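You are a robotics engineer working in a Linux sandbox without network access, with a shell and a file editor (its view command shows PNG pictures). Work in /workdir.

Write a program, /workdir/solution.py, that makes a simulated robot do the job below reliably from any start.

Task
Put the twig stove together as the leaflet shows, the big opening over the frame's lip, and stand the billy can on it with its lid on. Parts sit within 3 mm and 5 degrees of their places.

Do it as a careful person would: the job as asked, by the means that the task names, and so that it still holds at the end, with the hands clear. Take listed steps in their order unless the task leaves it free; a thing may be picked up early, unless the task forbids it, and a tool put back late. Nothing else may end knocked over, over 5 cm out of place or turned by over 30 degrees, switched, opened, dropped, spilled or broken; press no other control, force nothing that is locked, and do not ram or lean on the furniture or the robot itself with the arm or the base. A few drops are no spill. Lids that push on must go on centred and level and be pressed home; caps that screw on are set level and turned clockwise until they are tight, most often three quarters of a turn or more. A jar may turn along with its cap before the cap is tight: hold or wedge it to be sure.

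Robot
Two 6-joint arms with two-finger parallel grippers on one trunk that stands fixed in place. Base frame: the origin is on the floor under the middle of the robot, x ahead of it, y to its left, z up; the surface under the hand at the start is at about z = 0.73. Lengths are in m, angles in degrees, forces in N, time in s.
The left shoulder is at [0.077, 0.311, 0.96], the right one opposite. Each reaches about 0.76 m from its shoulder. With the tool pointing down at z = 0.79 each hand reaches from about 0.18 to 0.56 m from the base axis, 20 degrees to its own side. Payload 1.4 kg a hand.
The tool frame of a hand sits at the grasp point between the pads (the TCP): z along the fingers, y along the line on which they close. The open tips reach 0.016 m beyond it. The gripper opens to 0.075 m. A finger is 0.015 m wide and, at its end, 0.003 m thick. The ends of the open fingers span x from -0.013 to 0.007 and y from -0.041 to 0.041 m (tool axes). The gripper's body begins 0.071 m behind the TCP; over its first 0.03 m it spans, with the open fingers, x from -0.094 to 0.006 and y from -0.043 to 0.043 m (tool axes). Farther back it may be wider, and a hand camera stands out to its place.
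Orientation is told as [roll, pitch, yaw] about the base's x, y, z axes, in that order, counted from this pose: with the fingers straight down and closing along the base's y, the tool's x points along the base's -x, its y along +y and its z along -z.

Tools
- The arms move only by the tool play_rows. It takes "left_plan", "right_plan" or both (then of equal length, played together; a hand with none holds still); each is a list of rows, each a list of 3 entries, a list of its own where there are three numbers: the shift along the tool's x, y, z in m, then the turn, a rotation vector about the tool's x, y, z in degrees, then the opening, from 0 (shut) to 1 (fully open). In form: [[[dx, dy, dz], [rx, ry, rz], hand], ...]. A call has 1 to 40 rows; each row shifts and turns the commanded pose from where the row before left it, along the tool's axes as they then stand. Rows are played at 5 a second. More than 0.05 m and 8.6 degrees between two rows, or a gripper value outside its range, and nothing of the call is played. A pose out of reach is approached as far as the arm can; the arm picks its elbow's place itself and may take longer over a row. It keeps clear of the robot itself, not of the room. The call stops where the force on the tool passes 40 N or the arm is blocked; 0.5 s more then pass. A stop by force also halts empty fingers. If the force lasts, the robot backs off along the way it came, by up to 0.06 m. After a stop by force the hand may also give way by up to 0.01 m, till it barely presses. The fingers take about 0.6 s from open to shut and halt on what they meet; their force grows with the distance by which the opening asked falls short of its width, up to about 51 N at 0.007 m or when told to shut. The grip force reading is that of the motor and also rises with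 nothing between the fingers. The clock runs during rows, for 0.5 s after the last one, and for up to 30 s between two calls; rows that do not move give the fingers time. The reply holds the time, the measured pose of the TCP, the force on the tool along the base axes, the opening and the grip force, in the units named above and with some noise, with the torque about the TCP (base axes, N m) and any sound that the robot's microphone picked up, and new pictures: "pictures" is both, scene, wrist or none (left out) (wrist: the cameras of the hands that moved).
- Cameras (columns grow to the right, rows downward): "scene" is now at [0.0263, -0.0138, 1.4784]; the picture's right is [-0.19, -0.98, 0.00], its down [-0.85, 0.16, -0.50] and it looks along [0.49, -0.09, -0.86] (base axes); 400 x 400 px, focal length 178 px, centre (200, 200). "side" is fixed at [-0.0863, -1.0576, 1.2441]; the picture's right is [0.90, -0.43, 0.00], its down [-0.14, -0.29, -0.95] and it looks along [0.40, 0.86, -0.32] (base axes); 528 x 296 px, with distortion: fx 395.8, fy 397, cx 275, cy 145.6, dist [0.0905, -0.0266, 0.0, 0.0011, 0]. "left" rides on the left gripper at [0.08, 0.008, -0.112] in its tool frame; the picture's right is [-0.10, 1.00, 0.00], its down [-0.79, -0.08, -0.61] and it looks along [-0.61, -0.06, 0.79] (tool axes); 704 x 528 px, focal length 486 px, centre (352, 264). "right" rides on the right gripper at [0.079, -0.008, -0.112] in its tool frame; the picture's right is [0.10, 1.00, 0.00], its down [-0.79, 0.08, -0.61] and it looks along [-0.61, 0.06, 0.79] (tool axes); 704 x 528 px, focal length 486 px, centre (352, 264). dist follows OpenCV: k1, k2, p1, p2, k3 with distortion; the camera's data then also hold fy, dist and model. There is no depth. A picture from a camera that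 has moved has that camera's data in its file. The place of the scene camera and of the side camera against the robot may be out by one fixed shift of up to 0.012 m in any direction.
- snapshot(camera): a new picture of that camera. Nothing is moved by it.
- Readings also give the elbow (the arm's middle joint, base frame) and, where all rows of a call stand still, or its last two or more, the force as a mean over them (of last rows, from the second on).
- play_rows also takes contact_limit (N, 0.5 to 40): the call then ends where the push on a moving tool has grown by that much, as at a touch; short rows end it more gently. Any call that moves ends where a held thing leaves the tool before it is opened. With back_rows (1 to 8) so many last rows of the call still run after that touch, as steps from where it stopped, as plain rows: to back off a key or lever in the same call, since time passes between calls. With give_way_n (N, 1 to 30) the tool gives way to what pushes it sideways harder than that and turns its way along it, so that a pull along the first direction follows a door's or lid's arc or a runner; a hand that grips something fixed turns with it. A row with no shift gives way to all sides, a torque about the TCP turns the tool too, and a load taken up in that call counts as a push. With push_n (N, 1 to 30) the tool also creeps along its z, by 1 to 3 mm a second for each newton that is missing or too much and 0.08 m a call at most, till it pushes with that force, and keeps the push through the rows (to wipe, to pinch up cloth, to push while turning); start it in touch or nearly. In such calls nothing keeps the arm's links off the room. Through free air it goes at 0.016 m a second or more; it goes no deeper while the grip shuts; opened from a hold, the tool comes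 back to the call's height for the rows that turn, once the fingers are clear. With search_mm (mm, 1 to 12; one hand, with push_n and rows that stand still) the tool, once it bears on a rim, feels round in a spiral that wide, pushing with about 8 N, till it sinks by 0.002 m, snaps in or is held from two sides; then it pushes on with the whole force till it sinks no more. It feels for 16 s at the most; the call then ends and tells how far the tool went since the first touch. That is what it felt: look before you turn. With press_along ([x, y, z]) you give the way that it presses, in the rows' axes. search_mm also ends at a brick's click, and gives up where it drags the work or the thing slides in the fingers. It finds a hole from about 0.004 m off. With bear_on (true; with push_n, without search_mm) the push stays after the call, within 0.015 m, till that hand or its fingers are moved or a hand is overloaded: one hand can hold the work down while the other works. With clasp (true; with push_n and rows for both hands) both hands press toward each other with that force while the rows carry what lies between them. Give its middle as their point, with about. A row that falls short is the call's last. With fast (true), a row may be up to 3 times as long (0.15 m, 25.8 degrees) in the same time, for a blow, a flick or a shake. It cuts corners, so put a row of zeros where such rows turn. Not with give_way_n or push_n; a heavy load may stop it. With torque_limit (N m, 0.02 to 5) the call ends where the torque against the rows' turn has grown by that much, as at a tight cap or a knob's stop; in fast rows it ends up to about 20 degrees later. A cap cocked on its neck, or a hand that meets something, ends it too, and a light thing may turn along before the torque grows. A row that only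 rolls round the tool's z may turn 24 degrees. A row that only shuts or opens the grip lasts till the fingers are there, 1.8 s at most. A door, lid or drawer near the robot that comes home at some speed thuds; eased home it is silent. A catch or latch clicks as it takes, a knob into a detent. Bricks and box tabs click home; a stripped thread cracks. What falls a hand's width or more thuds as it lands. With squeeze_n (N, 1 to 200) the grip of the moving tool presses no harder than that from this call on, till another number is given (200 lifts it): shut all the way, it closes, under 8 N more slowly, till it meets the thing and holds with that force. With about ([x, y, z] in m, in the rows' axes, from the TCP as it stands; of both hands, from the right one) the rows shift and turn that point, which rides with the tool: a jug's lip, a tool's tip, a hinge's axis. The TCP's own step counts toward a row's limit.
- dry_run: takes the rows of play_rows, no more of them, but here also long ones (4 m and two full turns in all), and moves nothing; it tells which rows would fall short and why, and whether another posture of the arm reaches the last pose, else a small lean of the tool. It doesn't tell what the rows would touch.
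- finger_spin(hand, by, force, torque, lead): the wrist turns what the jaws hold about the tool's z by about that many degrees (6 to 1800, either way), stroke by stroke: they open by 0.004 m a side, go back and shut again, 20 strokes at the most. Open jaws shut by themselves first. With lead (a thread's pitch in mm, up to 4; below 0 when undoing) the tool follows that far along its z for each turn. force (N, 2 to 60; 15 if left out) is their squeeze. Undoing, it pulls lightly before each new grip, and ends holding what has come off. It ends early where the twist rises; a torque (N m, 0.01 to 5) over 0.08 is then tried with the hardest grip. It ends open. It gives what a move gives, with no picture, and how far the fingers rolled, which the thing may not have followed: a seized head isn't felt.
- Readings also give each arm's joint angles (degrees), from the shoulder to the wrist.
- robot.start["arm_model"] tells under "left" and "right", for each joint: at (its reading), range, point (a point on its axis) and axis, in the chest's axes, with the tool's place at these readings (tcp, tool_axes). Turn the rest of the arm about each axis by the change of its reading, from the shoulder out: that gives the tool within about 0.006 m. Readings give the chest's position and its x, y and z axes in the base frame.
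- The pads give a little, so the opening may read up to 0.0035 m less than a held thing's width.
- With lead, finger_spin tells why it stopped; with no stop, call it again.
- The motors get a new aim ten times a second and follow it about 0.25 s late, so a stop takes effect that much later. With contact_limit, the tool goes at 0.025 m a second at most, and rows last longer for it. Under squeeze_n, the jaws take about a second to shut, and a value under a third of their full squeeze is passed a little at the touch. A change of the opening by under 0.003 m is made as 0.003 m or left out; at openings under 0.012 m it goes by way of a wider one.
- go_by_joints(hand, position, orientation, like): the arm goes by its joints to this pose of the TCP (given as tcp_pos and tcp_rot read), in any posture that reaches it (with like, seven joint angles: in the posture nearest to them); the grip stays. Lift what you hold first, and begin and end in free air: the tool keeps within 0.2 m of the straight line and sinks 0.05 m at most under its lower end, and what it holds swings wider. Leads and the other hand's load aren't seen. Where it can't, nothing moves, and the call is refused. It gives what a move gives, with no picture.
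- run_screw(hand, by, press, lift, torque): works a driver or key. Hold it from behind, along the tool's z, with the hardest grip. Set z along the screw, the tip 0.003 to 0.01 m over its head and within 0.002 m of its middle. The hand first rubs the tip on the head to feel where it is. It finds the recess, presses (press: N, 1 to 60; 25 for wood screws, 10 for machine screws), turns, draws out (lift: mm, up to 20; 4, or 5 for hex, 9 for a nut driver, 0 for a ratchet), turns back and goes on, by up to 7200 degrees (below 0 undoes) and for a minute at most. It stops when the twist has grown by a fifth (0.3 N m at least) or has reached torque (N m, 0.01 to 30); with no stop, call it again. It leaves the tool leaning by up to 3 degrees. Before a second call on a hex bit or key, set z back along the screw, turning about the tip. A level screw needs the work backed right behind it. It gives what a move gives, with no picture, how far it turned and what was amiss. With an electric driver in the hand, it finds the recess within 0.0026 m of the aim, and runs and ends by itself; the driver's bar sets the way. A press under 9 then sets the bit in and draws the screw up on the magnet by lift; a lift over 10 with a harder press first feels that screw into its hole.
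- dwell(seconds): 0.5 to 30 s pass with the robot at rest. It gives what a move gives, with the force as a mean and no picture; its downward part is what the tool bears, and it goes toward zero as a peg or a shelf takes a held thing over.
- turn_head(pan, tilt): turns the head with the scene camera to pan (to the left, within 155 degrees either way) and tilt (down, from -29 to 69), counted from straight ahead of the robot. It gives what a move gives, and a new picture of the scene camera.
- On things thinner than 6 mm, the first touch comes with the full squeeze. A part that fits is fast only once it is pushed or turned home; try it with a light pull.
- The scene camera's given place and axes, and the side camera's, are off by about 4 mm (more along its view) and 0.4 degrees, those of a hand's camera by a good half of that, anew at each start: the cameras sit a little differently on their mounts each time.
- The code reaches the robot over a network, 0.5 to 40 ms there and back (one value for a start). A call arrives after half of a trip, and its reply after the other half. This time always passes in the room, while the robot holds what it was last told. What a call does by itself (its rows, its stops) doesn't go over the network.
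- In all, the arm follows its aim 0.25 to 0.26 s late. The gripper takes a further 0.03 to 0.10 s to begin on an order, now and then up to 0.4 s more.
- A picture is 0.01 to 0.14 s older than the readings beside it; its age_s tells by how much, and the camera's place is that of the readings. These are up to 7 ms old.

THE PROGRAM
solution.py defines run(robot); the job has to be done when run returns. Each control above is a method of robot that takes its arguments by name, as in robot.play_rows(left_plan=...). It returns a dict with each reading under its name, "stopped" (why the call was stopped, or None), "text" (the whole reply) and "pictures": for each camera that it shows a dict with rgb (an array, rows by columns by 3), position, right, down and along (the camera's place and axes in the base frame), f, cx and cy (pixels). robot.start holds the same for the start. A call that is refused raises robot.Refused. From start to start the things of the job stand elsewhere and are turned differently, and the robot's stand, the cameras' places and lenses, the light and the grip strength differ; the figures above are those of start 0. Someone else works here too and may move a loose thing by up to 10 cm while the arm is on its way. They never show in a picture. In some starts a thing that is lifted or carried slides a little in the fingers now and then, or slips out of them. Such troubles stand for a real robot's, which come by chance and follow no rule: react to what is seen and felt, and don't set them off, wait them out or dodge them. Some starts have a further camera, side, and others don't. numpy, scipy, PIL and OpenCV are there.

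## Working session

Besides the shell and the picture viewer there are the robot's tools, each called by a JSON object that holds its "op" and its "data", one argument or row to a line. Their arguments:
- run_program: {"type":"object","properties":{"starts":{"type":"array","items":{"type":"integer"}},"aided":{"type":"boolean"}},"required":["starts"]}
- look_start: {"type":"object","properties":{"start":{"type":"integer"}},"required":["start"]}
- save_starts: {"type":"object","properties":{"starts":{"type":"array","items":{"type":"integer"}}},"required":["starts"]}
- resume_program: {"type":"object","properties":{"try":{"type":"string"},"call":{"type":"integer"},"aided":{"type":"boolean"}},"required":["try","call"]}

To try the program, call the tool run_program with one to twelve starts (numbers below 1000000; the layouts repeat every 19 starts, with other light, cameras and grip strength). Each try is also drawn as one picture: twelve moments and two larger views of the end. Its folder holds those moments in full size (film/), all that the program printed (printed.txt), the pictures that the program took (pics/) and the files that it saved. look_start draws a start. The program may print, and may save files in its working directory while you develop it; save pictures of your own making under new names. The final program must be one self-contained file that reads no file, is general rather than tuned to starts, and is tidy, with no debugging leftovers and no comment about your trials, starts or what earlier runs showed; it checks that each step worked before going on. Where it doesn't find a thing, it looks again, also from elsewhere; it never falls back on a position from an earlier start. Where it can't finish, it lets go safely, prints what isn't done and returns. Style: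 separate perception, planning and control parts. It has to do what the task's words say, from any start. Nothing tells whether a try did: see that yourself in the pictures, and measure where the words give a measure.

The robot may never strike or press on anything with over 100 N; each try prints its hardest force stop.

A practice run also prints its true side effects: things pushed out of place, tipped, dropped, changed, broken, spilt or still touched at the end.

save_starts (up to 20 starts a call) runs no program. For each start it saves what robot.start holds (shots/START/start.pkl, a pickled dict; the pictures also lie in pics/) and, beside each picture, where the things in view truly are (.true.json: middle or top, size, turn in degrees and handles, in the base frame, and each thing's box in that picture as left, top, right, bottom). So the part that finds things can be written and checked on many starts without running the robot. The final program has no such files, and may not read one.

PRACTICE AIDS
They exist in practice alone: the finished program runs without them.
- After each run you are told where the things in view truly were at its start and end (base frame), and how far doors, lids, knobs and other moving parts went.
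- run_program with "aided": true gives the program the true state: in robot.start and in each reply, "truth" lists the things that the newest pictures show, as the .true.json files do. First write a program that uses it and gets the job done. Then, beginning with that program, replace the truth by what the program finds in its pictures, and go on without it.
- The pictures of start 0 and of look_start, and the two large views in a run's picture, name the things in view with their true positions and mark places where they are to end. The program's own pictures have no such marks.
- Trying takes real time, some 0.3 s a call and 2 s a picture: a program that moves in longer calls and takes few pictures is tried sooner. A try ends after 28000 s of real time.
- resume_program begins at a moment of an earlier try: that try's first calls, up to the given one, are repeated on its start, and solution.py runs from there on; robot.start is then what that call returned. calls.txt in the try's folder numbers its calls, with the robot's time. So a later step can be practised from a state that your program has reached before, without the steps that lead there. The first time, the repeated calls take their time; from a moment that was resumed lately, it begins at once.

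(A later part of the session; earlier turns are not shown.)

```bash
cd /workdir; ls; wc -l src/*; cat src/08_control.py
```

```text
__pycache__
build.sh
dev
pics
runs
shots
solution.py
src
src_v1
start0
tab.py
v
   117 src/01_geometry.py
   114 src/02_kinematics.py
   191 src/03_shapes.py
   182 src/04_vision.py
    55 src/05_survey.py
   316 src/06_world.py
   437 src/07_plan.py
   195 src/08_control.py
   504 src/09_job.py
  2111 total


# ======================================================================================================
# Control
# ======================================================================================================

BRISK, STEADY, GENTLE = 36 * MM, 22 * MM, 7 * MM         # way per row
STALL = 18 * MM                                          # more lag than the joints' friction explains
THINNEST = 0.6 * MM                                      # of what the fingers may hold
ROWS_PER_CALL = 40
MISS_WEIGHTS = np.array([1, 1, 0.3, 0.03, 0.03, 0.05])
HEADROOM = 20 * MM


def reading(reply, side):
    rotation = Rotation.from_euler('xyz', reply[side + '_tcp_rot'], degrees=True).as_matrix()
    return pose(rotation, reply[side + '_tcp_pos']) @ TOOL_DOWN


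def miss(actual, wanted):
    """How far something is off its pose, with most weight on where it is sideways."""
    turned = motion_between(wanted, actual)[3:]
    return np.linalg.norm(np.r_[actual[:3, 3] - wanted[:3, 3], wanted[:3, :3] @ turned] * MISS_WEIGHTS)


class Drive:
    """Moves one arm. Its soft joints come to rest short of their command, so it aims that much beyond."""

    def __init__(self, robot, world, arm):
        self.robot, self.world, self.arm = robot, world, arm
        self.command = forward(arm.side, arm.read).tool
        self.lag = np.zeros(6)                           # of each joint, in free air
        self.width = FULL_OPENING

    @property
    def dropped(self):
        """The part that the hand should hold, if its fingers have shut on nothing."""
        return self.world.held(self.arm) if self.width < THINNEST else None

    def _play(self, rows):
        side = self.arm.side
        for first in range(0, len(rows), ROWS_PER_CALL):
            plan = [[row[:3].tolist(), (row[3:] / DEG).tolist(), float(self.arm.opening)]
                    for row in rows[first:first + ROWS_PER_CALL]]
            try:
                reply = self.robot.play_rows(**{side + '_plan': plan})
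            except self.robot.Refused as refusal:
                self.command = forward(side, self.arm.read).tool
                raise Failure(f'a move of the {side} arm was refused ({refusal})') from refusal
            for arm in self.world.arms:
                self.world.take_reading(arm, reading(reply, arm.side))
            self.width = reply[side + '_grip_width']
            if reply['stopped']:
                self.command = reading(reply, side)
                raise Failure(f'the {side} arm was stopped ({reply["stopped"]})')
            if self.dropped:
                raise Failure(f'the {self.dropped.name} has slipped out')

    def follow(self, path, pace, touching=False):
        """Goes through these postures (true joint angles) and comes to rest."""
        arm, rows, path = self.arm, [], np.array(path)
        commands = np.clip(path - arm.error_at(path) + self.lag, JOINT_LOW, JOINT_HIGH)
        for target in forward(arm.side, commands).tool:
            motion = motion_between(self.command, target)
            count = int(max(np.linalg.norm(motion[:3]) / (1.3 * pace), np.linalg.norm(motion[3:]) / (8 * DEG))) + 1
            for place in line(self.command, target, count):
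                rows.append(motion_between(self.command, place))
                self.command = place
        self._play(rows + [np.zeros(6)])
        if not touching:
            self.lag = np.clip(0.15 * self.lag + 0.85 * (commands[-1] - arm.read), -4 * DEG, 4 * DEG)

    def travel(self, corners):
        """Goes along a route, with a short rest at each corner so as not to cut it."""
        path, last, pace = [], self.arm.joints, STEADY if self.world.held(self.arm) else BRISK
        for corner in corners:
            path += [*joint_line(self.arm.side, last, corner, pace), corner]
            last = corner
        self.follow(path, pace)

    def _postures(self, places, body):
        joints, slack = self.arm.solve(places @ inverse(body.pose) @ self.arm.tool.pose)
        if slack[-1] < -3:
            raise Failure(f'the {self.arm.side} arm does not reach that far')
        return joints

    def glide(self, goal, body, touching=False):
        """Takes the tool, or a body that goes with it, straight to goal."""
        places = line(body.pose, goal, int(gap(body.pose, goal) / GENTLE) + 1)
        self.follow(self._postures(places, body), GENTLE, touching)

    def rise(self, height, touching=False):
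        self.glide(raised(self.arm.tool.pose, height), self.arm.tool, touching)

    def retreat(self, height):
        """Takes the tool up by height: straight, or as much back along its fingers as the reach demands."""
        tool = self.arm.tool.pose
        back = tool @ shift(z=height / min(tool[2, 2], -0.5))
        goals = line(raised(tool, height), back, 3)
        goals = np.vstack([[raised(tool, height)], goals])
        self.glide(goals[np.argmax(np.minimum(self.arm.solve(goals)[1], 1))], self.arm.tool)

    def settle(self, goal, body, tolerance, tries=7):
        """Brings a body that goes with the tool to goal, going by the readings; tells how far off it stays."""
        for _ in range(tries):
            if miss(body.pose, goal) < tolerance:
                break
            self.glide(goal, body)
        return miss(body.pose, goal)

    def descend(self, seat, body, low, stride, stall=None):
        """Lowers a body over a seat in strides, trimming it sideways after each, till it is low.

        With stall it may touch things, and ends where it lags that far behind its aim.
        """
        aim = height = body.pose[2, 3] - seat[2, 3]
        for _ in range(25):
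            if height < low + MM or (stall and height - aim > stall):
                break
            astray = not stall and miss(body.pose, raised(seat, height)) > MM
            aim = aim - min(stride, height - low + 2 * MM) if stall else max(low, aim - stride / (1 + 1.5 * astray))
            self.glide(raised(seat, aim), body, touching=bool(stall))
            height = body.pose[2, 3] - seat[2, 3]
            if stall:
                self.lag = self.lag + 0.6 * (self._postures(raised(seat, height)[None], body)[0] - self.arm.joints)

    def set_fingers(self, opening):
        self.arm.opening = opening
        self._play([np.zeros(6)] * 4)

    def picture(self):
        return self.robot.snapshot(camera=self.arm.side)['pictures'][self.arm.side]


class Pilot:
    """Takes the arms about the bench, clear of the things and of each other."""

    def __init__(self, robot, world, random):
        self.world, self.random, self.patch = world, random, None
        self.drives = {arm: Drive(robot, world, arm) for arm in world.arms}

    def space(self, arm, opening=None, other_postures=()):
        return live_space(self.world, self.patch, arm, opening, other_postures)

    def withdraw(self, arm):
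        """Lifts a hand till neither it nor its load is in or against anything, straight up if it reaches."""
        space, tool = self.space(arm), arm.tool.pose
        space.other_arm = None
        if space.clearance(arm.joints[None])[0] >= 4 * MM:
            return
        for back in (0, 0.5, 1):
            way = (1 - back) * np.array([0, 0, 1]) - back * tool[:3, 2]
            goals = np.array([shift(*way * length) @ tool for length in np.arange(5, 140, 5) * MM])
            joints, slack = arm.solve(goals)
            way_out = (space.clearance(joints) > 8 * MM) & (slack > -3)
            if way_out.any():
                return self.drives[arm].glide(goals[way_out.argmax()], arm.tool)
        raise Failure(f'the {arm.side} hand cannot get clear')

    def make_way(self, arm, postures):
        """Parks the other arm if it is near any of these postures of an arm."""
        space = self.space(arm)
        space.solids = []
        beside_other = space.clearance(postures)
        space.other_arm = None
        if (beside_other < np.minimum(space.clearance(postures), 40 * MM)).any():
            self.park(self.world.other(arm))

    def _try_route(self, arm, goal, opening):
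        self.withdraw(arm)
        route = plan_route(self.space(arm, max(arm.opening, opening)), goal, self.random)
        if route is not None:
            arm.opening = opening
            self.drives[arm].travel(route)
        return route is not None

    def park(self, arm):
        if abs(arm.joints - PARKED[arm.side]).max() > 6 * DEG and not self._try_route(arm, PARKED[arm.side], arm.opening):
            raise Failure(f'there is no clear way back for the {arm.side} arm')

    def travel(self, arm, goal, opening):
        """Takes an arm to a posture by a clear route; the other one makes way if it has to."""
        self.make_way(arm, goal[None])
        if not self._try_route(arm, goal, opening):
            self.park(self.world.other(arm))
            if not self._try_route(arm, goal, opening):
                raise Failure(f'there is no clear way for the {arm.side} arm')

    def hover(self, arm, tool, height, opening):
        """Takes the tool to a height over a pose, or a little more, and tells the postures of the way down."""
        heights = (height + HEADROOM, height + HEADROOM / 2, height, height / 2, 0)
        joints, slack = arm.solve(np.array([raised(tool, height) for height in heights]))
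        self.make_way(arm, joints)
        self.travel(arm, joints[0 if slack[0] > 3 else 1 if slack[1] > 3 else 2], opening)
        return joints[2:]
```

```bash
cd /workdir; cat src/09_job.py
```

```text
# ======================================================================================================
# The job: the kit, and keeping track of it
# ======================================================================================================

class Kit:
    """The things of the job and the leaflet's steps."""

    def __init__(self):
        self.frame = frame = Thing('frame', FRAME, Blob(IRON, 0.012, 0.062))
        self.lid = lid = Thing('lid', LID, Blob(GREEN, 0.008, 0.045))
        self.can = can = Thing('billy can', CAN, Blob(GREEN, 0.012, 0.042))
        self.rack = rack = Thing('plate holder', RACK, Blob(TAN, 0.04, 0.08))
        self.rest = rest = Thing('bar rest', REST, Blob(TAN, 0.016, 0.04))
        grate = Thing('grate', GRATE, Blob(RUST, 0.017, 0.05))
        sheet = Blob(TAN, 0.002, 0.05)
        feed = Thing('feed plate', FEED_PLATE, sheet, rack, RACK_SLOTS[0])
        vents = [Thing('vent plate', VENT_PLATE, sheet, rack, slot) for slot in RACK_SLOTS[1:]]
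        bars = [Thing('pot bar', BAR, Blob(IRON, 0.002, 0.03), rest, slot) for slot in REST_SLOTS]
        self.things = [frame, lid, can, rack, rest, grate, feed, *vents, *bars]
        in_slots = spread((1, 0.4, 0.8), (0.4, 0.6, 0.4))
        self.steps = [
            Step([grate], frame, [GRATE_SEAT], 88 * MM, spread((2, 2, 0.6), (0.7, 0.7, 2))),
            Step(vents, frame, VENT_SEATS, 88 * MM, in_slots),
            Step([feed], frame, [FEED_SEAT], 88 * MM, in_slots),
            Step(bars, frame, BAR_SEATS, 14 * MM, spread((2, 0.6, 0.7), (3, 0.6, 0.6))),
            Step([can], frame, [CAN_SEAT], 0.0, spread((8, 8, 0.6), (1, 1, 10))),
            Step([lid], can, [LID_SEAT], 7 * MM, spread((1, 1, 0.8), (1.2, 1.2, 10))),
        ]

    def step_of(self, part):
        return next(step for step in self.steps if part in step.parts)


class Scout:
    """Finds the things and looks at them."""

    def __init__(self, robot, world, pilot, random):
        self.robot, self.world, self.pilot, self.random = robot, world, pilot, random
        self.missed = []                                 # things that may not be where they were

    def sighting(self, arm):
        return Sighting(self.world, arm, self.pilot.drives[arm].picture())

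    def _would_show(self, arm, focus):
        shown = [len(self.world.shown(arm, arm.camera.pose, [thing]).points) for thing in focus
                 if not thing.shape.edge_on((inverse(thing.pose) @ arm.camera.pose)[:3, 3])]
        return max(shown, default=0) > 3 * FEWEST_POINTS

    def expect(self, arms, focus):
        """Looks with these hands, and fails if one of the things in focus is not about where it should be."""
        evidence = Counter()
        for arm in [arm for arm in arms if self._would_show(arm, focus)] or arms:
            evidence.update(self.sighting(arm).check(focus))
        gone = [thing for thing in evidence if evidence[thing] < 0]
        self.missed = [thing for thing in dict.fromkeys(self.missed + gone) if evidence[thing] <= 0]
        for thing in focus:
            if thing in gone or thing.root in gone:
                raise Failure(f'the {thing.name} is not where it was')

    def watch(self, helper, part, base, way_down=()):
        """Takes the free hand to where it sees a part and its base well, clear of the other arm's way."""
        planner = ViewPlanner(self.world, self.pilot.space(helper, 1.0, way_down), self.random)
        joints = planner.fitting(part, base)[1]
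        if joints is not None:
            self.pilot.travel(helper, joints, 1.0)

    def view_whole(self, thing, eyes):
        """Takes the free hand that can best see a thing, from somewhere new, to its view."""
        views = [(*ViewPlanner(self.world, self.pilot.space(arm, 1.0), self.random).whole(thing, eyes), arm)
                 for arm in self.world.arms if not self.world.held(arm)]
        _, joints, arm = max(views, key=lambda view: view[0])
        if joints is None:
            raise Failure(f'no hand can look at the {thing.name}')
        self.pilot.travel(arm, joints, 1.0)
        eyes.append(arm.camera.pose[:3, 3])
        return arm

    def _overview(self):
        for arm in self.world.arms:
            self.pilot.park(arm)
        return self.robot.turn_head(pan=0, tilt=58)['pictures']['scene']

    def _guess(self, thing, picture, taken):
        tints = [member.blob.tint for member in self.world.family(thing)]
        self.world.put(thing, None, on_bench(*likely_place(picture, thing.blob, tints, taken), 0), UNKNOWN_PLACE)
        thing.lost = True

    def _confirm(self, thing):
        """Whether the hand cameras find a lost thing near its guessed place, and which way it is turned."""
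        eyes, placed, agreeing = [], False, 0
        for attempt in range(7):
            sighting = self.sighting(self.view_whole(thing, eyes))
            placed = sighting.follow(self.world.family(thing)) > 0 if placed else sighting.search(thing)
            if not placed and attempt > 0:
                return False
            angle = sighting.mark_turn(thing) if placed and thing.shape.mark else None
            if angle is not None:
                agreeing = agreeing + 1 if abs(angle) < 6 else 1
                self.world.put(thing, None, thing.pose @ turn('z', angle), spread((2, 2, 0.5), (0.15, 0.15, 2)))
            if placed and (agreeing > 1 or not thing.shape.mark):
                thing.lost = False
                sighting.check(self.world.family(thing))
                return True
        return False

    def find(self, thing, guessed=False):
        """Finds a thing on the bench: the head camera tells where to look, the hand cameras make sure."""
        failed = []
        for attempt in range(6):
            if attempt or not guessed:
                picture = self._overview()
                others = [(other.pose[:2, 3], 1.2 * other.blob.radius) for other in self.world.things
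                          if other.on_bench and other is not thing and other not in self.missed]
                self._guess(thing, picture, others + failed[1:])
            place = thing.pose[:2, 3]
            if self._confirm(thing):
                thing.home = thing.pose if thing.home is None else thing.home
                return
            failed.append((place, 30 * MM))
        raise Failure(f'the {thing.name} is nowhere to be seen')

    def is_at(self, thing, parent, local):
        """Whether good views show a thing about there, alone or with what it carries."""
        eyes = []
        if parent is not thing.parent or local is not thing.local:
            self.world.put(thing, parent, local, spread(1, 1))
        thing.lost = False
        self.world.loosen(thing, thing.slip)
        for _ in range(3):
            evidence = self.sighting(self.view_whole(thing, eyes)).check([thing]).get(thing, 0)
            if abs(evidence) > 2:
                return evidence > 0
        return False

    def relocate(self, thing, places):
        """Looks for a missed thing at these places, which are (parent, pose), and then all over the bench."""
        for parent, local in places:
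            if self.is_at(thing, parent, local):
                break
        else:
            if thing.in_hand:
                raise Failure(f'the {thing.name} does not show in the hand')
            self.world.put(thing, None, upright(thing.pose), UNKNOWN_PLACE)
            thing.lost = True
            self.find(thing)
        self.missed = [other for other in self.missed if other is not thing]

    def survey(self):
        """Finds the whole kit and marks off its patch of the bench."""
        if self.pilot.patch is None:
            for arm in self.world.arms:
                self.pilot.drives[arm].travel([PARKED[arm.side]])
        picture, taken = self._overview(), []
        loose = [thing for thing in self.world.things if thing.on_bench]
        for thing in loose:
            self._guess(thing, picture, taken)
            taken.append((thing.pose[:2, 3], 1.5 * thing.blob.radius))
        circle = np.column_stack([np.cos(np.arange(16) * np.pi / 8), np.sin(np.arange(16) * np.pi / 8)])
        self.pilot.patch = Patch([place + 0.8 * radius * circle for place, radius in taken])
        for thing in loose:
            self.find(thing, guessed=True)
        outlines = []
        for thing, (place, _) in zip(loose, taken):
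            moved = place - thing.pose[:2, 3]
            outline = np.vstack([apply(member.pose, member.shape.skeleton) for member in self.world.family(thing)])
            outlines.append(outline + np.r_[moved, 0] * (np.linalg.norm(moved) > 45 * MM))
        self.pilot.patch = Patch([outline[:, :2] for outline in outlines], free_to_the_left(picture, np.vstack(outlines)))


# ======================================================================================================
# The job: handling the parts
# ======================================================================================================

CENTRED, SQUARE = 1.3 * MM, 1.8 * DEG
HOME_DEPTH = 4 * MM                                      # how far under its seat a part is aimed
PUT_DOWN = spread((4, 4, 0.5), (0.15, 0.15, 4))


class Fitter:
    """Takes up parts and seats them, looking before and after each move."""

    def __init__(self, world, pilot, scout):
        self.world, self.pilot, self.scout, self.drives = world, pilot, scout, pilot.drives

    def grasp(self, arm, part, grip):
        """Shuts the fingers on a part, having looked at it from just above."""
        drive, options = self.drives[arm], GRIPS[part.shape]
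        self.pilot.hover(arm, part.pose @ grip, options.rise, options.opening)
        for _ in range(4):
            self.scout.expect([arm], [part])
            goal = raised(part.pose @ grip, options.rise)
            off = miss(arm.tool.pose, goal)
            drive.settle(goal, arm.tool, 1.5 * MM)
            if off < 4 * MM:
                break
        goal = part.pose @ grip
        drive.glide(goal, arm.tool, touching=True)
        if gap(arm.tool.pose, goal) < 9 * MM and drive.settle(goal, arm.tool, 1.3 * MM, tries=4) < 4 * MM:
            drive.set_fingers(0.0)
            if max(THINNEST, options.width - 4 * MM) < drive.width < options.width + 4 * MM:
                return
        self.let_go(arm, part)
        self.scout.missed.append(part)
        raise Failure(f'the fingers did not get round the {part.name}')

    def let_go(self, arm, part):
        """Eases off, opens the fingers and lifts them clear."""
        drive, options = self.drives[arm], GRIPS[part.shape]
        drive.rise(0, touching=True)
        drive.set_fingers(options.opening)
        drive.retreat(options.rise)

    def pick(self, arm, part, grip):
        """Takes up a part and makes sure that it came along."""
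        lift, below = lift_out(part, self.world.scene()), part.root
        self.grasp(arm, part, grip)
        self.world.pinch(arm, part, grip)
        if below is not part:
            self.world.loosen(below, on_bench_spread(1, 0.7))
        self.drives[arm].rise(lift)
        self.scout.expect([arm], [part])

    def height_seen(self, part, base, seat):
        """Looks at a part and its base, and tells how high it is over its seat."""
        self.world.loosen(part, spread(0.2, 0.2))
        self.world.loosen(base.root, on_bench_spread(0.2, 0.15))
        self.scout.expect(self.world.arms, [base, part])
        return seat_error(part, base, seat)[2]

    def align(self, arm, part, base, seat, mouth):
        """Brings a held part down to just over the mouth of its seat, as the hand cameras see it."""
        drive = self.drives[arm]
        for _ in range(4):
            drive.settle(raised(base.pose @ seat, mouth + HOVER + 3 * MM), part, 2 * MM, tries=2)
            drive.descend(base.pose @ seat, part, mouth + 8 * MM, 3.5 * MM)
            height = self.height_seen(part, base, seat)
            if miss(part.pose, raised(base.pose @ seat, height)) < 2.5 * MM:
                break
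        drive.descend(base.pose @ seat, part, mouth + 2.5 * MM, 2.5 * MM)

    def lower(self, arm, part, base, seat, low, stride, stall=STALL):
        self.drives[arm].descend(base.pose @ seat, part, low, stride, stall)
        return self.height_seen(part, base, seat)

    def enter(self, arm, part, step, seat):
        """Leads a held part through the mouth of its seat."""
        for _ in range(5):
            self.align(arm, part, step.base, seat, step.depth)
            height = self.lower(arm, part, step.base, seat, max(step.depth - 22 * MM, -HOME_DEPTH), 4 * MM)
            if height < max(step.depth - 18 * MM, 2.5 * MM):
                return height
        raise Failure(f'the {part.name} does not go in')

    def seat(self, arm, part, step, seat, height):
        """Takes a part that has entered its seat all the way down, and to the seat's middle."""
        drive, base = self.drives[arm], step.base
        for _ in range(6):
            for stall in (STALL, STALL, 1.5 * STALL):
                if height > 1.5 * MM:
                    height = self.lower(arm, part, base, seat, -HOME_DEPTH, 12 * MM, stall)
            if height > 8 * MM:
                raise Failure(f'the {part.name} does not go down')
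            self.world.bed(part, base, seat, step.play)
            error = seat_error(part, base, seat)
            if np.hypot(*error[:2]) < CENTRED and abs(error[5]) < SQUARE:
                break
            drive.settle(raised(base.pose @ seat, 12 * MM), part, 1.5 * MM, tries=3)
            drive.descend(base.pose @ seat, part, 2.5 * MM, 2.5 * MM)
            height = self.lower(arm, part, base, seat, -HOME_DEPTH, 4 * MM)

    def place(self, arm, part, step, seat):
        """Puts a held part in its seat and lets go."""
        base = step.base
        way_down = self.pilot.hover(arm, base.pose @ seat @ inverse(part.local), step.depth + HOVER, 0.0)
        self.scout.watch(self.world.other(arm), part, base, way_down)
        self.height_seen(part, base, seat)
        self.seat(arm, part, step, seat, self.enter(arm, part, step, seat))
        self.world.attach(part, base, spread(1.2, 1.2))
        self.let_go(arm, part)
        self.world.bed(part, base, seat, step.play)
        self.scout.expect(self.world.arms, [base, part])

    def set_down(self, arm, part, place):
        """Stands a held part on the bench and lets go."""
        self.pilot.hover(arm, place @ inverse(part.local), HOVER, 0.0)
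        self.drives[arm].descend(place, part, -2 * HOME_DEPTH, 8 * MM, STALL)
        self.world.put(part, None, upright(part.pose), PUT_DOWN)
        self.let_go(arm, part)

    def shift_thing(self, stroke):
        """Slides or carries a thing to another place on the bench."""
        arm, thing, drive = stroke.arm, stroke.thing, self.drives[stroke.arm]
        way = line(thing.pose, stroke.goal, 4) @ inverse(thing.pose) @ stroke.handle.pose @ stroke.grip
        self.pilot.make_way(arm, arm.solve(way)[0])
        self.grasp(arm, stroke.handle, stroke.grip)
        self.world.attach(thing, arm.tool, spread(1.5, 2))
        try:
            if stroke.lift:
                drive.settle(raised(thing.pose, stroke.lift), thing, 3 * MM, tries=3)
                drive.glide(raised(stroke.goal, stroke.lift), thing)
                drive.descend(stroke.goal, thing, -HOME_DEPTH, 15 * MM, STALL)
            else:
                drive.glide(stroke.goal, thing, touching=True)
                drive.settle(stroke.goal, thing, 2 * MM, tries=3)
        finally:
            self.world.put(thing, None, upright(thing.pose), PUT_DOWN)
            self.scout.missed.append(thing)
            drive.lag = np.clip(drive.lag, -0.5 * DEG, 0.5 * DEG)
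            self.let_go(arm, stroke.handle)


# ======================================================================================================
# The job: the leaflet's steps in order
# ======================================================================================================

PLACE_TOLERANCE, TURN_TOLERANCE = 3 * MM, 5 * DEG
SAFETY_SHARE = 0.75                                      # of these, until a part has been set again twice
PATIENCE = 16                                            # rounds that seat nothing more


class Builder:
    """Decides what the job needs next, and has it done."""

    def __init__(self, robot):
        self.kit, random = Kit(), np.random.default_rng(0)
        arms = [Arm(side, reading(robot.start, side), robot.start['pictures'][side]) for side in (LEFT, RIGHT)]
        self.world = World(arms, self.kit.things)
        self.pilot = Pilot(robot, self.world, random)
        self.scout = Scout(robot, self.world, self.pilot, random)
        self.fitter = Fitter(self.world, self.pilot, self.scout)
        self.seats, self.rejections = {}, Counter()
        self.planner, self.inspected = None, False

    def open_steps(self):
        """What is left of each step."""
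        steps = [step._replace(parts=[part for part in step.parts if part not in self.seats],
                               seats=[seat for seat in step.seats
                                      if not any(seat is self.seats.get(part) for part in step.parts)])
                 for step in self.kit.steps]
        return [step for step in steps if step.parts]

    def judge(self, part):
        """Notes which seat a part sits in, if any, and tells whether it does."""
        step, share = self.kit.step_of(part), SAFETY_SHARE if self.rejections[part] < 2 else 1
        self.seats.pop(part, None)
        for seat in step.seats * (part.parent is step.base):
            offset, angle = np.linalg.norm(seat_error(part, step.base, seat).reshape(2, 3), axis=1)
            if offset < share * PLACE_TOLERANCE and angle < share * TURN_TOLERANCE:
                self.seats[part] = seat
        self.rejections[part] += part not in self.seats
        return part in self.seats

    def recover(self):
        """Finds again what has slipped out of a hand or has been missed."""
        for drive in self.pilot.drives.values():
            part = drive.dropped
            if part:
                step = self.kit.step_of(part)
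                places = [(step.base, seat) for seat in step.seats] + [(part.holder, part.home)] * bool(part.holder)
                places = [(parent, local) for parent, local in places
                          if np.linalg.norm((parent.pose @ local - part.pose)[:2, 3]) < 25 * MM]
                self.world.put(part, None, upright(part.pose), UNKNOWN_PLACE)
                part.lost = True
                self.scout.missed.append(part)
                self.fitter.let_go(drive.arm, part)
                self.scout.relocate(part, places)
                self.judge(part)
        while self.scout.missed:
            thing = min(self.scout.missed, key=lambda thing: thing.root is not thing)
            self.scout.relocate(thing, [(thing.parent, thing.local)])
            if thing in self.seats:
                self.judge(thing)

    def needed_stroke(self, steps):
        """The shift of a thing on the bench that the arms need to reach what is left, if they need one.

        While the frame is without plates it is easily moved, so then its site has to suit all steps well.
        """
        planner, kit, scene = self.planner, self.kit, self.world.scene()
        early = len(self.world.family(kit.frame)) <= 2 and not any(part.in_hand for part in steps[0].parts)
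        if planner.rehearse(steps if early else steps[:1], scene) >= (GOOD if early else USABLE):
            return None

        def pickable(imagined):
            return min((max(planner.picks(arm, plate, imagined)[1].max(initial=0) for arm in self.world.arms)
                        for plate in self.world.family(kit.rack)[1:]), default=AMPLE)

        stroke = planner.holder_stroke(kit.rack, pickable, scene) if pickable(scene) < GOOD + 3 else None
        if stroke:
            return stroke
        for ahead in (steps, steps[:1]):
            now = planner.rehearse(ahead, scene)
            merit, stroke = planner.site_stroke(kit.frame, ahead, scene) if now < GOOD else (now, None)
            if max(merit, now) > USABLE:
                return stroke if merit > now + 1.5 else None
        return None

    def put_back(self, arm):
        """Returns what a hand holds to its holder, or to the bench."""
        part = self.world.held(arm)
        if part.holder:
            step = Step([part], part.holder, [part.home], 16 * MM, spread((3, 0.6, 0.8), (2, 1, 1)))
            slots = part.home @ equal_turns(part.shape)
            reach = merits(arm, part.holder.pose @ slots @ inverse(part.local), [0, step.depth + HOVER])
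            self.fitter.place(arm, part, step, slots[reach.argmax()])
        else:
            self.fitter.set_down(arm, part, self.planner.free_place(arm, part, self.world.scene()))

    def take_off(self, part):
        """Takes a part away from one under it that has to be set again."""
        picks = [(merit, arm, grip) for arm in self.world.arms
                 for grip, merit in zip(*self.planner.picks(arm, part, self.world.scene()))]
        if not picks:
            raise Failure(f'no arm can take the {part.name} off')
        _, arm, grip = max(picks, key=lambda pick: pick[0])
        self.seats.pop(part, None)
        self.fitter.pick(arm, part, grip)

    def work_on(self, steps):
        """Does the next thing that the first of the open steps needs."""
        step, scene = steps[0], self.world.scene()
        for arm in self.world.arms:
            if self.world.held(arm) not in [None, *step.parts]:
                return self.put_back(arm)
        for part in step.parts:
            if len(self.world.family(part)) > 1:
                return self.take_off(self.world.family(part)[-1])
        stroke = self.needed_stroke(steps)
        if stroke:
            return self.fitter.shift_thing(stroke)
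        move = max(self.planner.moves(step, scene), key=lambda move: (
            move.part not in scene, move.part.parent is step.base, (step.base.pose @ move.seat)[:2, 3].sum()))
        if move.merit < GOOD and move.part.on_bench:
            stroke = self.planner.part_stroke(step, move.merit, scene)
            if stroke:
                return self.fitter.shift_thing(stroke)
        if move.merit < 0 and move.part.in_hand:
            return self.put_back(next(arm for arm in self.world.arms if self.world.held(arm)))
        if move.merit < 0:
            raise Failure(f'no arm can take the {move.part.name} to its place')
        if not move.part.in_hand:
            return self.fitter.pick(move.arm, move.part, move.grip)
        self.fitter.place(move.arm, move.part, step, move.seat)
        if not self.judge(move.part):
            raise Failure(f'the {move.part.name} is not seated')

    def inspect(self):
        """Looks over the can and its lid from two sides, with the hands off them."""
        kit = self.kit
        for arm in self.world.arms:
            self.scout.watch(arm, kit.can, kit.frame)
        for part in (kit.can, kit.lid):
            step = kit.step_of(part)
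            self.world.loosen(part, spread(1, 0.5))
            self.world.bed(part, step.base, step.seats[0], step.play)
        for _ in range(2):
            self.scout.expect(self.world.arms, [kit.frame, kit.can, kit.lid])
        self.inspected = all([self.judge(part) for part in (kit.can, kit.lid)])

    def advance(self):
        """Does the next thing that the job needs."""
        if self.planner is None:
            self.scout.survey()
            self.planner = BenchPlanner(self.world, self.pilot.patch)
        self.recover()
        steps = self.open_steps()
        if steps:
            self.work_on(steps)
        else:
            self.inspect()

    def build(self):
        """Works till the stove has passed its inspection, or till many rounds have seated nothing more."""
        most_seated, idle_rounds = 0, 0
        while not self.inspected and idle_rounds < PATIENCE:
            try:
                self.advance()
            except Failure as failure:
                print(f'Trying again: {failure}.')
            idle_rounds = 0 if len(self.seats) > most_seated else idle_rounds + 1
            most_seated = max(most_seated, len(self.seats))

    def leave(self):
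        """Empties the hands, takes them clear and tells what is not done."""
        for arm in self.world.arms:
            try:
                if self.world.held(arm):
                    self.put_back(arm)
                self.pilot.park(arm)
            except Failure as failure:
                print(f'Could not tidy up: {failure}.')
        missing = [part.name for step in self.open_steps() for part in step.parts]
        if missing:
            print('Not done; not in place:', ', '.join(missing) + '.')
        else:
            print('The stove is built.' if self.inspected else 'The stove is built, but its last check is not done.')


def run(robot):
    builder = Builder(robot)
    builder.build()
    builder.leave()
```

```bash
cd /workdir; cat src/01_geometry.py src/02_kinematics.py src/03_shapes.py
```

```text
"""Put the twig stove together and stand the billy can on it, lid on.

Perception  fits edge models of the parts to the hand cameras' pictures and keeps one Kalman filter
            over the places of all things and over the errors of both arms.
Planning    picks the building site, the grips, the views and collision-free paths.
Control     plays paths on the soft arms and trims them by their readings.
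The job     takes the leaflet's steps in order and checks each one.

Poses are 4x4 matrices in metres. A small motion is a 6-vector: shift, then rotation vector.
"""
import copy
import functools
import itertools
from collections import Counter, namedtuple

import cv2
import numpy as np
from scipy.sparse.csgraph import dijkstra
from scipy.spatial import ConvexHull
from scipy.spatial.distance import cdist
from scipy.spatial.transform import Rotation

MM = 0.001
DEG = np.pi / 180
BENCH_Z = 0.73
LEFT, RIGHT = 'left', 'right'


class Failure(Exception):
    """A step that did not work."""


# ======================================================================================================
# Geometry
# ======================================================================================================

def pose(rotation, position):
    result = np.eye(4)
    result[:3, :3], result[:3, 3] = rotation, position
    return result


def shift(x=0.0, y=0.0, z=0.0):
    return pose(np.eye(3), (x, y, z))


def turn(axis, degrees):
    return twist(np.eye(6)[3 + 'xyz'.index(axis)] * degrees * DEG)


def twist(motion):
    """The pose of a small motion, or the poses of many."""
    motion = np.asarray(motion, float)
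    result = np.zeros(motion.shape[:-1] + (4, 4))
    result[..., :3, :3] = Rotation.from_rotvec(motion[..., 3:]).as_matrix()
    result[..., :3, 3], result[..., 3, 3] = motion[..., :3], 1
    return result


def motion_between(a, b):
    """The motion, in a's axes, that takes pose a to pose b."""
    step = inverse(a) @ b
    return np.r_[step[:3, 3], Rotation.from_matrix(step[:3, :3]).as_rotvec()]


def inverse(a):
    return pose(a[:3, :3].T, -a[:3, :3].T @ a[:3, 3])


def apply(a, points):
    return points @ np.swapaxes(a[..., :3, :3], -1, -2) + (a[..., None, :3, 3] if a.ndim > 2 else a[:3, 3])


def adjoint(a):
    """Carries a small motion from a's axes to those that a is given in."""
    result = np.zeros((6, 6))
    result[:3, :3] = result[3:, 3:] = a[:3, :3]
    result[:3, 3:] = np.cross(a[:3, 3], a[:3, :3].T).T
    return result


def line(a, b, count):
    """Poses from a (left out) straight to b."""
    return a @ twist(np.linspace(0, 1, count + 1)[1:, None] * motion_between(a, b))


def gap(a, b):
    """How far apart two poses are, a turn counted by what it does 6 cm from the middle."""
    motion = motion_between(a, b)
    return np.hypot(np.linalg.norm(motion[:3]), 0.06 * np.linalg.norm(motion[3:]))


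def raised(a, height):
    return shift(z=height) @ a


def on_bench(x, y, yaw):
    return shift(x, y, BENCH_Z) @ turn('z', yaw)


def yaw_of(a):
    return np.arctan2(a[1, 0], a[0, 0]) / DEG


def upright(a):
    """The pose on the bench that is nearest to a."""
    return on_bench(*a[:2, 3], yaw_of(a))


def tilt_of(a):
    return np.arccos(np.clip(a[2, 2], -1, 1)) / DEG


def spread(millimetres, degrees):
    """Covariance of a small motion from its standard deviations (one or three of each)."""
    return np.diag(np.r_[np.ones(3) * millimetres * MM, np.ones(3) * degrees * DEG] ** 2)


# ======================================================================================================
# The arms' kinematics and shape
# ======================================================================================================

TOOL_DOWN = np.diag([-1.0, 1.0, -1.0, 1.0])
SHOULDER = {LEFT: np.array([0.06, 0.3, 0.96]), RIGHT: np.array([0.06, -0.3, 0.96])}
SHOULDER_LINK, UPPER_ARM, WRIST_LINK = 0.02, 0.264, 0.074
FOREARM, FOREARM_BEND = np.hypot(0.245, 0.06), np.arctan2(0.06, 0.245)
WRIST_TO_TCP = np.array([0.044, 0.0, 0.1663])
JOINT_LOW = np.array([-100, -40, 21, -88, -86, -118]) * DEG
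JOINT_HIGH = np.array([100, 118, 165, 88, 86, 118]) * DEG
FULL_OPENING = 0.075
PAD_MIDDLE = 0.007                                   # ahead of the TCP

Chain = namedtuple('Chain', 'tool points axes')


def _rotations(axis, angles):
    i, j = (axis + 1) % 3, (axis + 2) % 3
    result = np.zeros(np.shape(angles) + (3, 3))
    result[..., axis, axis] = 1
    result[..., i, i] = result[..., j, j] = np.cos(angles)
    result[..., j, i], result[..., i, j] = np.sin(angles), -np.sin(angles)
    return result


def _turned(x, y, angle):
    cos, sin = np.cos(angle), np.sin(angle)
    return cos * x - sin * y, sin * x + cos * y


def _span(elbow):
    return np.sqrt(UPPER_ARM ** 2 + FOREARM ** 2 + 2 * UPPER_ARM * FOREARM * np.cos(elbow - FOREARM_BEND))


def forward(side, joints):
    """Tool pose, joint points and joint axes for one or many sets of six joint angles."""
    swing, shoulder, elbow, pitch, bend, roll = np.moveaxis(joints, -1, 0)
    base = _rotations(2, swing)
    upper = base @ _rotations(1, shoulder)
    fore = base @ _rotations(1, shoulder + elbow - FOREARM_BEND)
    link = base @ _rotations(1, shoulder + elbow + pitch - np.pi)
    wrist = link @ _rotations(0, bend)
    points = [SHOULDER[side] + 0 * base[..., 0]]
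    for step in (SHOULDER_LINK * base[..., 0], UPPER_ARM * upper[..., 2], FOREARM * fore[..., 2],
                 -WRIST_LINK * link[..., 2], 0):
        points.append(points[-1] + step)
    tool = np.zeros(np.shape(swing) + (4, 4))
    tool[..., :3, :3] = wrist @ _rotations(2, roll) @ TOOL_DOWN[:3, :3]
    tool[..., :3, 3], tool[..., 3, 3] = points[-1] + tool[..., :3, :3] @ WRIST_TO_TCP, 1
    axes = [base[..., 2], base[..., 1], base[..., 1], base[..., 1], link[..., 0], wrist[..., 2]]
    return Chain(tool, np.stack(points, -2), np.stack(axes, -2))


def backward(side, tool, offset=0.0):
    """Joint angles for one or many tool poses, and their slack (below 0: out of reach).

    The slack is the least of the degrees left to the limits of joints that read offset too low, and of
    the stretch left in the arm, counted in steps of 1.5 mm.
    """
    wrist = tool[..., :3, 3] - tool[..., :3, :3] @ WRIST_TO_TCP - SHOULDER[side]
    swing = np.arctan2(wrist[..., 1], wrist[..., 0])
    (xx, xy), (zx, zy) = (_turned(tool[..., 0, k], tool[..., 1, k], -swing) for k in (0, 2))
    bend, lean = np.arcsin(np.clip(zy, -1, 1)), np.arctan2(-zx, -tool[..., 2, 2])
    xz, xx = _turned(tool[..., 2, 0], xx, -lean)
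    roll = np.arctan2(-_turned(xy, xz, -bend)[0], -xx)
    out = np.hypot(wrist[..., 0], wrist[..., 1]) - SHOULDER_LINK + WRIST_LINK * np.sin(lean)
    up = wrist[..., 2] + WRIST_LINK * np.cos(lean)
    span = np.hypot(out, up)
    fold = np.arccos(np.clip((span ** 2 - UPPER_ARM ** 2 - FOREARM ** 2) / (2 * UPPER_ARM * FOREARM), -1, 1))
    shoulder = np.arctan2(out, up) - np.arctan2(FOREARM * np.sin(fold), UPPER_ARM + FOREARM * np.cos(fold))
    elbow = fold + FOREARM_BEND
    joints = np.stack([swing, shoulder, elbow, lean - shoulder - elbow + np.pi, bend, roll], -1)
    read = joints - offset
    slack = np.minimum(read - JOINT_LOW, JOINT_HIGH - read).min(-1) / DEG
    stretch = _span(JOINT_LOW[2]) - _span(read[..., 2]) - np.maximum(span - UPPER_ARM - FOREARM, 0)
    return joints, np.minimum(slack, stretch / (1.5 * MM))


def jacobian(side, joints):
    """The tool's small motion, in base axes about the base's origin, for each joint's turn."""
    chain = forward(side, joints)
    return np.hstack([np.cross(chain.points, chain.axes), chain.axes]).T


def gravity_levers(side, joints):
    """The lever with which the arm's own weight turns each joint."""
    chain = forward(side, joints)
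    hand = apply(chain.tool, np.array([[-0.04, 0.0, -0.12]]))
    forearm = chain.points[..., 2:4, :].mean(-2, keepdims=True)
    middles = hand + np.array([0, 0.4, 0.4, 0, 0, 0])[:, None] * (forearm - hand)
    return (np.cross(middles - chain.points, (0, 0, -1)) * chain.axes).sum(-1)


FINGER_BALLS = np.array([(0, 2, 12, 4), (-1, 3, 3, 6), (-3, 4, -8, 8), (-4, 5, -20, 10), (-3, 7, -35, 11),
                         (-20, 6, -33, 10), (-4, 9, -53, 13), (-28, 9, -51, 13), (-54, 8, -56, 12),
                         (-80, 8, -62, 12)]) * MM
HAND_BALLS = np.array([(x, y, -77, 19) for x in (-8, -44, -80) for y in (-30, 0, 30)]
                      + [(-44, 0, z, 35) for z in (-105, -135, -166, -190)]
                      + [(88, 0, -123, 31), (50, 0, -123, 14), (10, 0, -123, 14)]) * MM


def arm_balls(side, joints, opening, load=()):
    """Centres and radii of balls that stand for an arm in one or many postures; load is in tool axes."""
    chain = forward(side, joints)
    finger = FINGER_BALLS + (0, opening * FULL_OPENING / 2, 0, 0)
    hand = np.vstack([finger, finger * (1, -1, 1, 1), HAND_BALLS, np.reshape(load, (-1, 4))])
    elbow, wrist, centre = (chain.points[..., k, :] for k in (2, 3, 4))
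    links = [elbow + (wrist - elbow) * t for t in (0, 0.25, 0.5, 0.75, 1)]
    links.append(centre + 0.056 * chain.axes[..., 4, :])
    centres = np.concatenate([apply(chain.tool, hand[:, :3]), np.stack(links, -2)], -2)
    return centres, np.r_[hand[:, 3], 0.06, 0.05, 0.045, 0.045, 0.042, 0.04]


# ======================================================================================================
# The kit: shapes (in mm here, in m once built) and the places that the leaflet shows
# ======================================================================================================

Mark = namedtuple('Mark', 'shape turns rest')


class Shape:
    """A thing's edges for the cameras, and its bulk for sight lines and clearance."""

    def __init__(self, symmetry=1, sheet=False):
        self.symmetry, self.sheet, self.mark = symmetry, sheet, None
        self.points, self.directions = np.zeros((0, 3)), np.zeros((0, 3))
        self.boxes, self.rounds = np.zeros((0, 3, 2)), []

    def edges(self, corners, closed=False):
        corners = np.array(list(corners) + list(corners[:1]) * closed, float) * MM
        for a, b in zip(corners, corners[1:]):
            length = np.linalg.norm(b - a)
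            count = max(1, round(length / (3 * MM)))
            self.points = np.vstack([self.points, a + (b - a) * (np.arange(count)[:, None] + 0.5) / count])
            self.directions = np.vstack([self.directions, np.tile((b - a) / length, (count, 1))])

    def circle(self, centre, radius, axes=(0, 1)):
        angles = np.linspace(0, 2 * np.pi, max(12, round(2 * radius)), endpoint=False)[:, None]
        u, v = np.eye(3)[list(axes)]
        outward, along = np.cos(angles) * u + np.sin(angles) * v, np.cos(angles) * v - np.sin(angles) * u
        self.points = np.vstack([self.points, (centre + radius * outward) * MM])
        self.directions = np.vstack([self.directions, along])

    def bulk(self, x, y, z):
        self.boxes = np.vstack([self.boxes, np.sort([[x, y, z]]) * MM])

    def box(self, x, y, z):
        self.bulk(x, y, z)
        plan = [(x[0], y[0]), (x[1], y[0]), (x[1], y[1]), (x[0], y[1])]
        for height in z:
            self.edges([(*corner, height) for corner in plan], closed=True)
        for corner in plan:
            self.edges([(*corner, height) for height in z])

    def cylinder(self, radius, z, hollow=False):
        self.rounds.append((radius * MM, z[0] * MM, z[1] * MM, hollow))
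        for height in z:
            self.circle((0, 0, height), radius)

    def marked_box(self, x, y, z, turns):
        """Adds the one box that tells which of so many turns an otherwise regular thing has."""
        self.mark = Mark(Shape(), turns, copy.copy(self))
        self.mark.shape.box(x, y, z)
        self.box(x, y, z)

    def outline(self, eye):
        """Edge points and their directions, with the flanks of round parts as seen from eye."""
        points, directions = [self.points], [self.directions]
        for radius, low, high, _ in self.rounds:
            heights = np.arange(low + 3 * MM, high - 2 * MM, 2 * MM)[:, None]
            half = np.arccos(radius / max(np.hypot(*eye[:2]), radius))
            for angle in np.arctan2(eye[1], eye[0]) + np.array([-half, half]):
                points.append(radius * np.array([np.cos(angle), np.sin(angle), 0]) + heights * (0, 0, 1))
                directions.append(0 * heights + (0, 0, 1))
        return np.vstack(points), np.vstack(directions)

    def edge_on(self, eye):
        """Whether eye sees too little of a sheet's face to tell its pose."""
        return self.sheet and abs(eye[1]) < 0.2 * np.linalg.norm(eye - self.points.mean(0))

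    def hides(self, eye, points):
        """Which points the shape hides from eye."""
        rays = eye - points
        rays[abs(rays) < 1e-9] = 1e-9
        inside = 0.1 * MM
        low = (self.boxes[:, :, 0] + inside - points[:, None]) / rays[:, None]
        high = (self.boxes[:, :, 1] - inside - points[:, None]) / rays[:, None]
        enter, leave = np.minimum(low, high).max(2), np.maximum(low, high).min(2)
        hidden = ((enter < leave) & (leave > 0) & (enter < 1)).any(1)
        for radius, bottom, top, hollow in self.rounds:
            square = (rays[:, :2] ** 2).sum(1)
            middle = -(rays[:, :2] * points[:, :2]).sum(1) / square
            reach = middle ** 2 - ((points[:, :2] ** 2).sum(1) - (radius - inside) ** 2) / square
            walls = middle + np.sqrt(np.maximum(reach, 0)) * [[-1], [1]]
            ends = np.sort(([[bottom + inside], [top - inside]] - points[:, 2]) / rays[:, 2], 0)
            if hollow:
                met = ((walls > np.maximum(ends[0], 0)) & (walls < np.minimum(ends[1], 1))).any(0)
            else:
                met = np.maximum(np.maximum(walls[0], ends[0]), 0) < np.minimum(np.minimum(walls[1], ends[1]), 1)
            hidden |= met & (reach > 0)
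        return hidden

    def distance(self, points):
        """Distance of points from the bulk, below 0 inside it."""
        beyond = [np.maximum(box[:, 0] - points, points - box[:, 1]) for box in self.boxes]
        for radius, bottom, top, hollow in self.rounds:
            outside = np.hypot(points[..., 0], points[..., 1]) - radius
            beyond.append(np.stack([np.maximum(outside, -outside - 3 * MM) if hollow else outside,
                                    np.maximum(bottom - points[..., 2], points[..., 2] - top)], -1))
        return np.min([np.linalg.norm(np.maximum(b, 0), axis=-1) + np.minimum(b.max(-1), 0) for b in beyond], 0)

    def skeleton(self):
        """Edge points that lie about 16 mm apart."""
        cells = np.round(self.points / (16 * MM))
        outer_first = np.argsort(-np.linalg.norm(self.points - self.points.mean(0), axis=1))
        return self.points[outer_first[np.unique(cells[outer_first], axis=0, return_index=True)[1]]]


def frame_shape():
    shape = Shape()
    shape.box((-62, 62), (-62, 62), (8, 12))
    for a, b in itertools.product((-1, 1), repeat=2):
        shape.bulk((45 * a, 59 * a), (45 * b, 59 * b), (12, 99))
        for x, y in ((59, 59), (59, 45), (45, 59), (45, 45), (45, 50.6), (45, 53.4), (50.6, 45), (53.4, 45)):
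            shape.edges([(a * x, b * y, 14), (a * x, b * y, 96)])
        for z in (12, 100):
            shape.edges([(45 * a, 59 * b, z), (59 * a, 59 * b, z), (59 * a, 45 * b, z)])
    shape.marked_box((-39, 39), (-98, -95), (8, 19.5), turns=4)
    shape.bulk((-39, 39), (-98, -62), (8, 10))
    for x, z in itertools.product((-39, 39), (8, 10)):
        shape.edges([(x, -95, z), (x, -62, z)])
    return shape


def grate_shape():
    shape = Shape(symmetry=2)
    for y in range(-39, 40, 13):
        shape.box((-49, 49), (y - 4, y + 4), (15, 17.5))
    for x in (-41.5, 41.5):
        shape.box((x - 1.5, x + 1.5), (-49, 49), (0, 15))
    shape.box((-3.1, 3.1), (-13, 13), (17.5, 37.6))
    return shape


def plate_shape(feed):
    shape = Shape(symmetry=2, sheet=True)
    notch = ((-4, 100), (-1.7, 97.5), (-1.7, 92), (1.7, 92), (1.7, 97.5), (4, 100))
    top = [] if feed else [(middle + x, z) for middle in (-24, 24) for x, z in notch]
    for y in (-1, 1):
        shape.edges([(x, y, z) for x, z in [(-49.5, 0), (-49.5, 100), *top, (49.5, 100), (49.5, 0)]], closed=True)
        for x, z in itertools.product(range(-32, 33, 16), (11,) if feed else (11, 78)):
            shape.circle((x, y, z), 3.7, axes=(0, 2))
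        for a, b in [((-25, 30), (25, 30)), ((-25, 74), (25, 74)), ((-30, 35), (-30, 69)), ((30, 35), (30, 69))] * feed:
            shape.edges([(a[0], y, a[1]), (b[0], y, b[1])])
    shape.bulk((-49.5, 49.5), (-1, 1), (0, 100))
    return shape


def bar_shape():
    shape = Shape(symmetry=2, sheet=True)
    half = [(55, 0), (58, -6), (64, -6), (64, 24)]
    for y in (-1, 1):
        shape.edges([(x, y, z) for x, z in half + [(-x, z) for x, z in half[::-1]]], closed=True)
    shape.bulk((-64, 64), (-1, 1), (0, 24))
    return shape


def can_shape():
    shape = Shape()
    shape.cylinder(44, (2, 68), hollow=True)
    for z in (3, 68):
        shape.circle((0, 0, z), 41.1)
    shape.marked_box((44, 84.8), (-6.5, 6.5), (46.5, 55.8), turns=24)
    return shape


def lid_shape():
    shape = Shape(symmetry=0)
    for radius, heights in ((40.2, (0.4, 7)), (44.75, (7.1, 9.8)), (6.8, (10, 18)), (9.7, (18, 29.6))):
        shape.cylinder(radius, heights)
    return shape


def block_shape(width, depth, height, symmetry):
    shape = Shape(symmetry)
    shape.box((-width / 2, width / 2), (-depth / 2, depth / 2), (0, height))
    return shape


FRAME, GRATE, BAR, CAN, LID = frame_shape(), grate_shape(), bar_shape(), can_shape(), lid_shape()
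FEED_PLATE, VENT_PLATE = plate_shape(feed=True), plate_shape(feed=False)
RACK, REST = block_shape(124.8, 189.4, 22, symmetry=1), block_shape(80, 70, 15.6, symmetry=2)

RACK_SLOTS = [shift(0, y * MM, 6 * MM) @ turn('x', 2.4) for y in (-75, -25, 25, 75)]
REST_SLOTS = [shift(0, y * MM, 7.6 * MM) for y in (-21, 21)]

GRATE_SEAT = shift(z=12 * MM)
FEED_SEAT, *VENT_SEATS = (turn('z', angle) @ shift(0, -52 * MM, 12 * MM) for angle in (0, 90, 180, 270))
BAR_SEATS = [shift(0, y * MM, 104 * MM) for y in (-24, 24)]
CAN_SEAT = shift(z=128 * MM)
LID_SEAT = shift(z=61 * MM)
```

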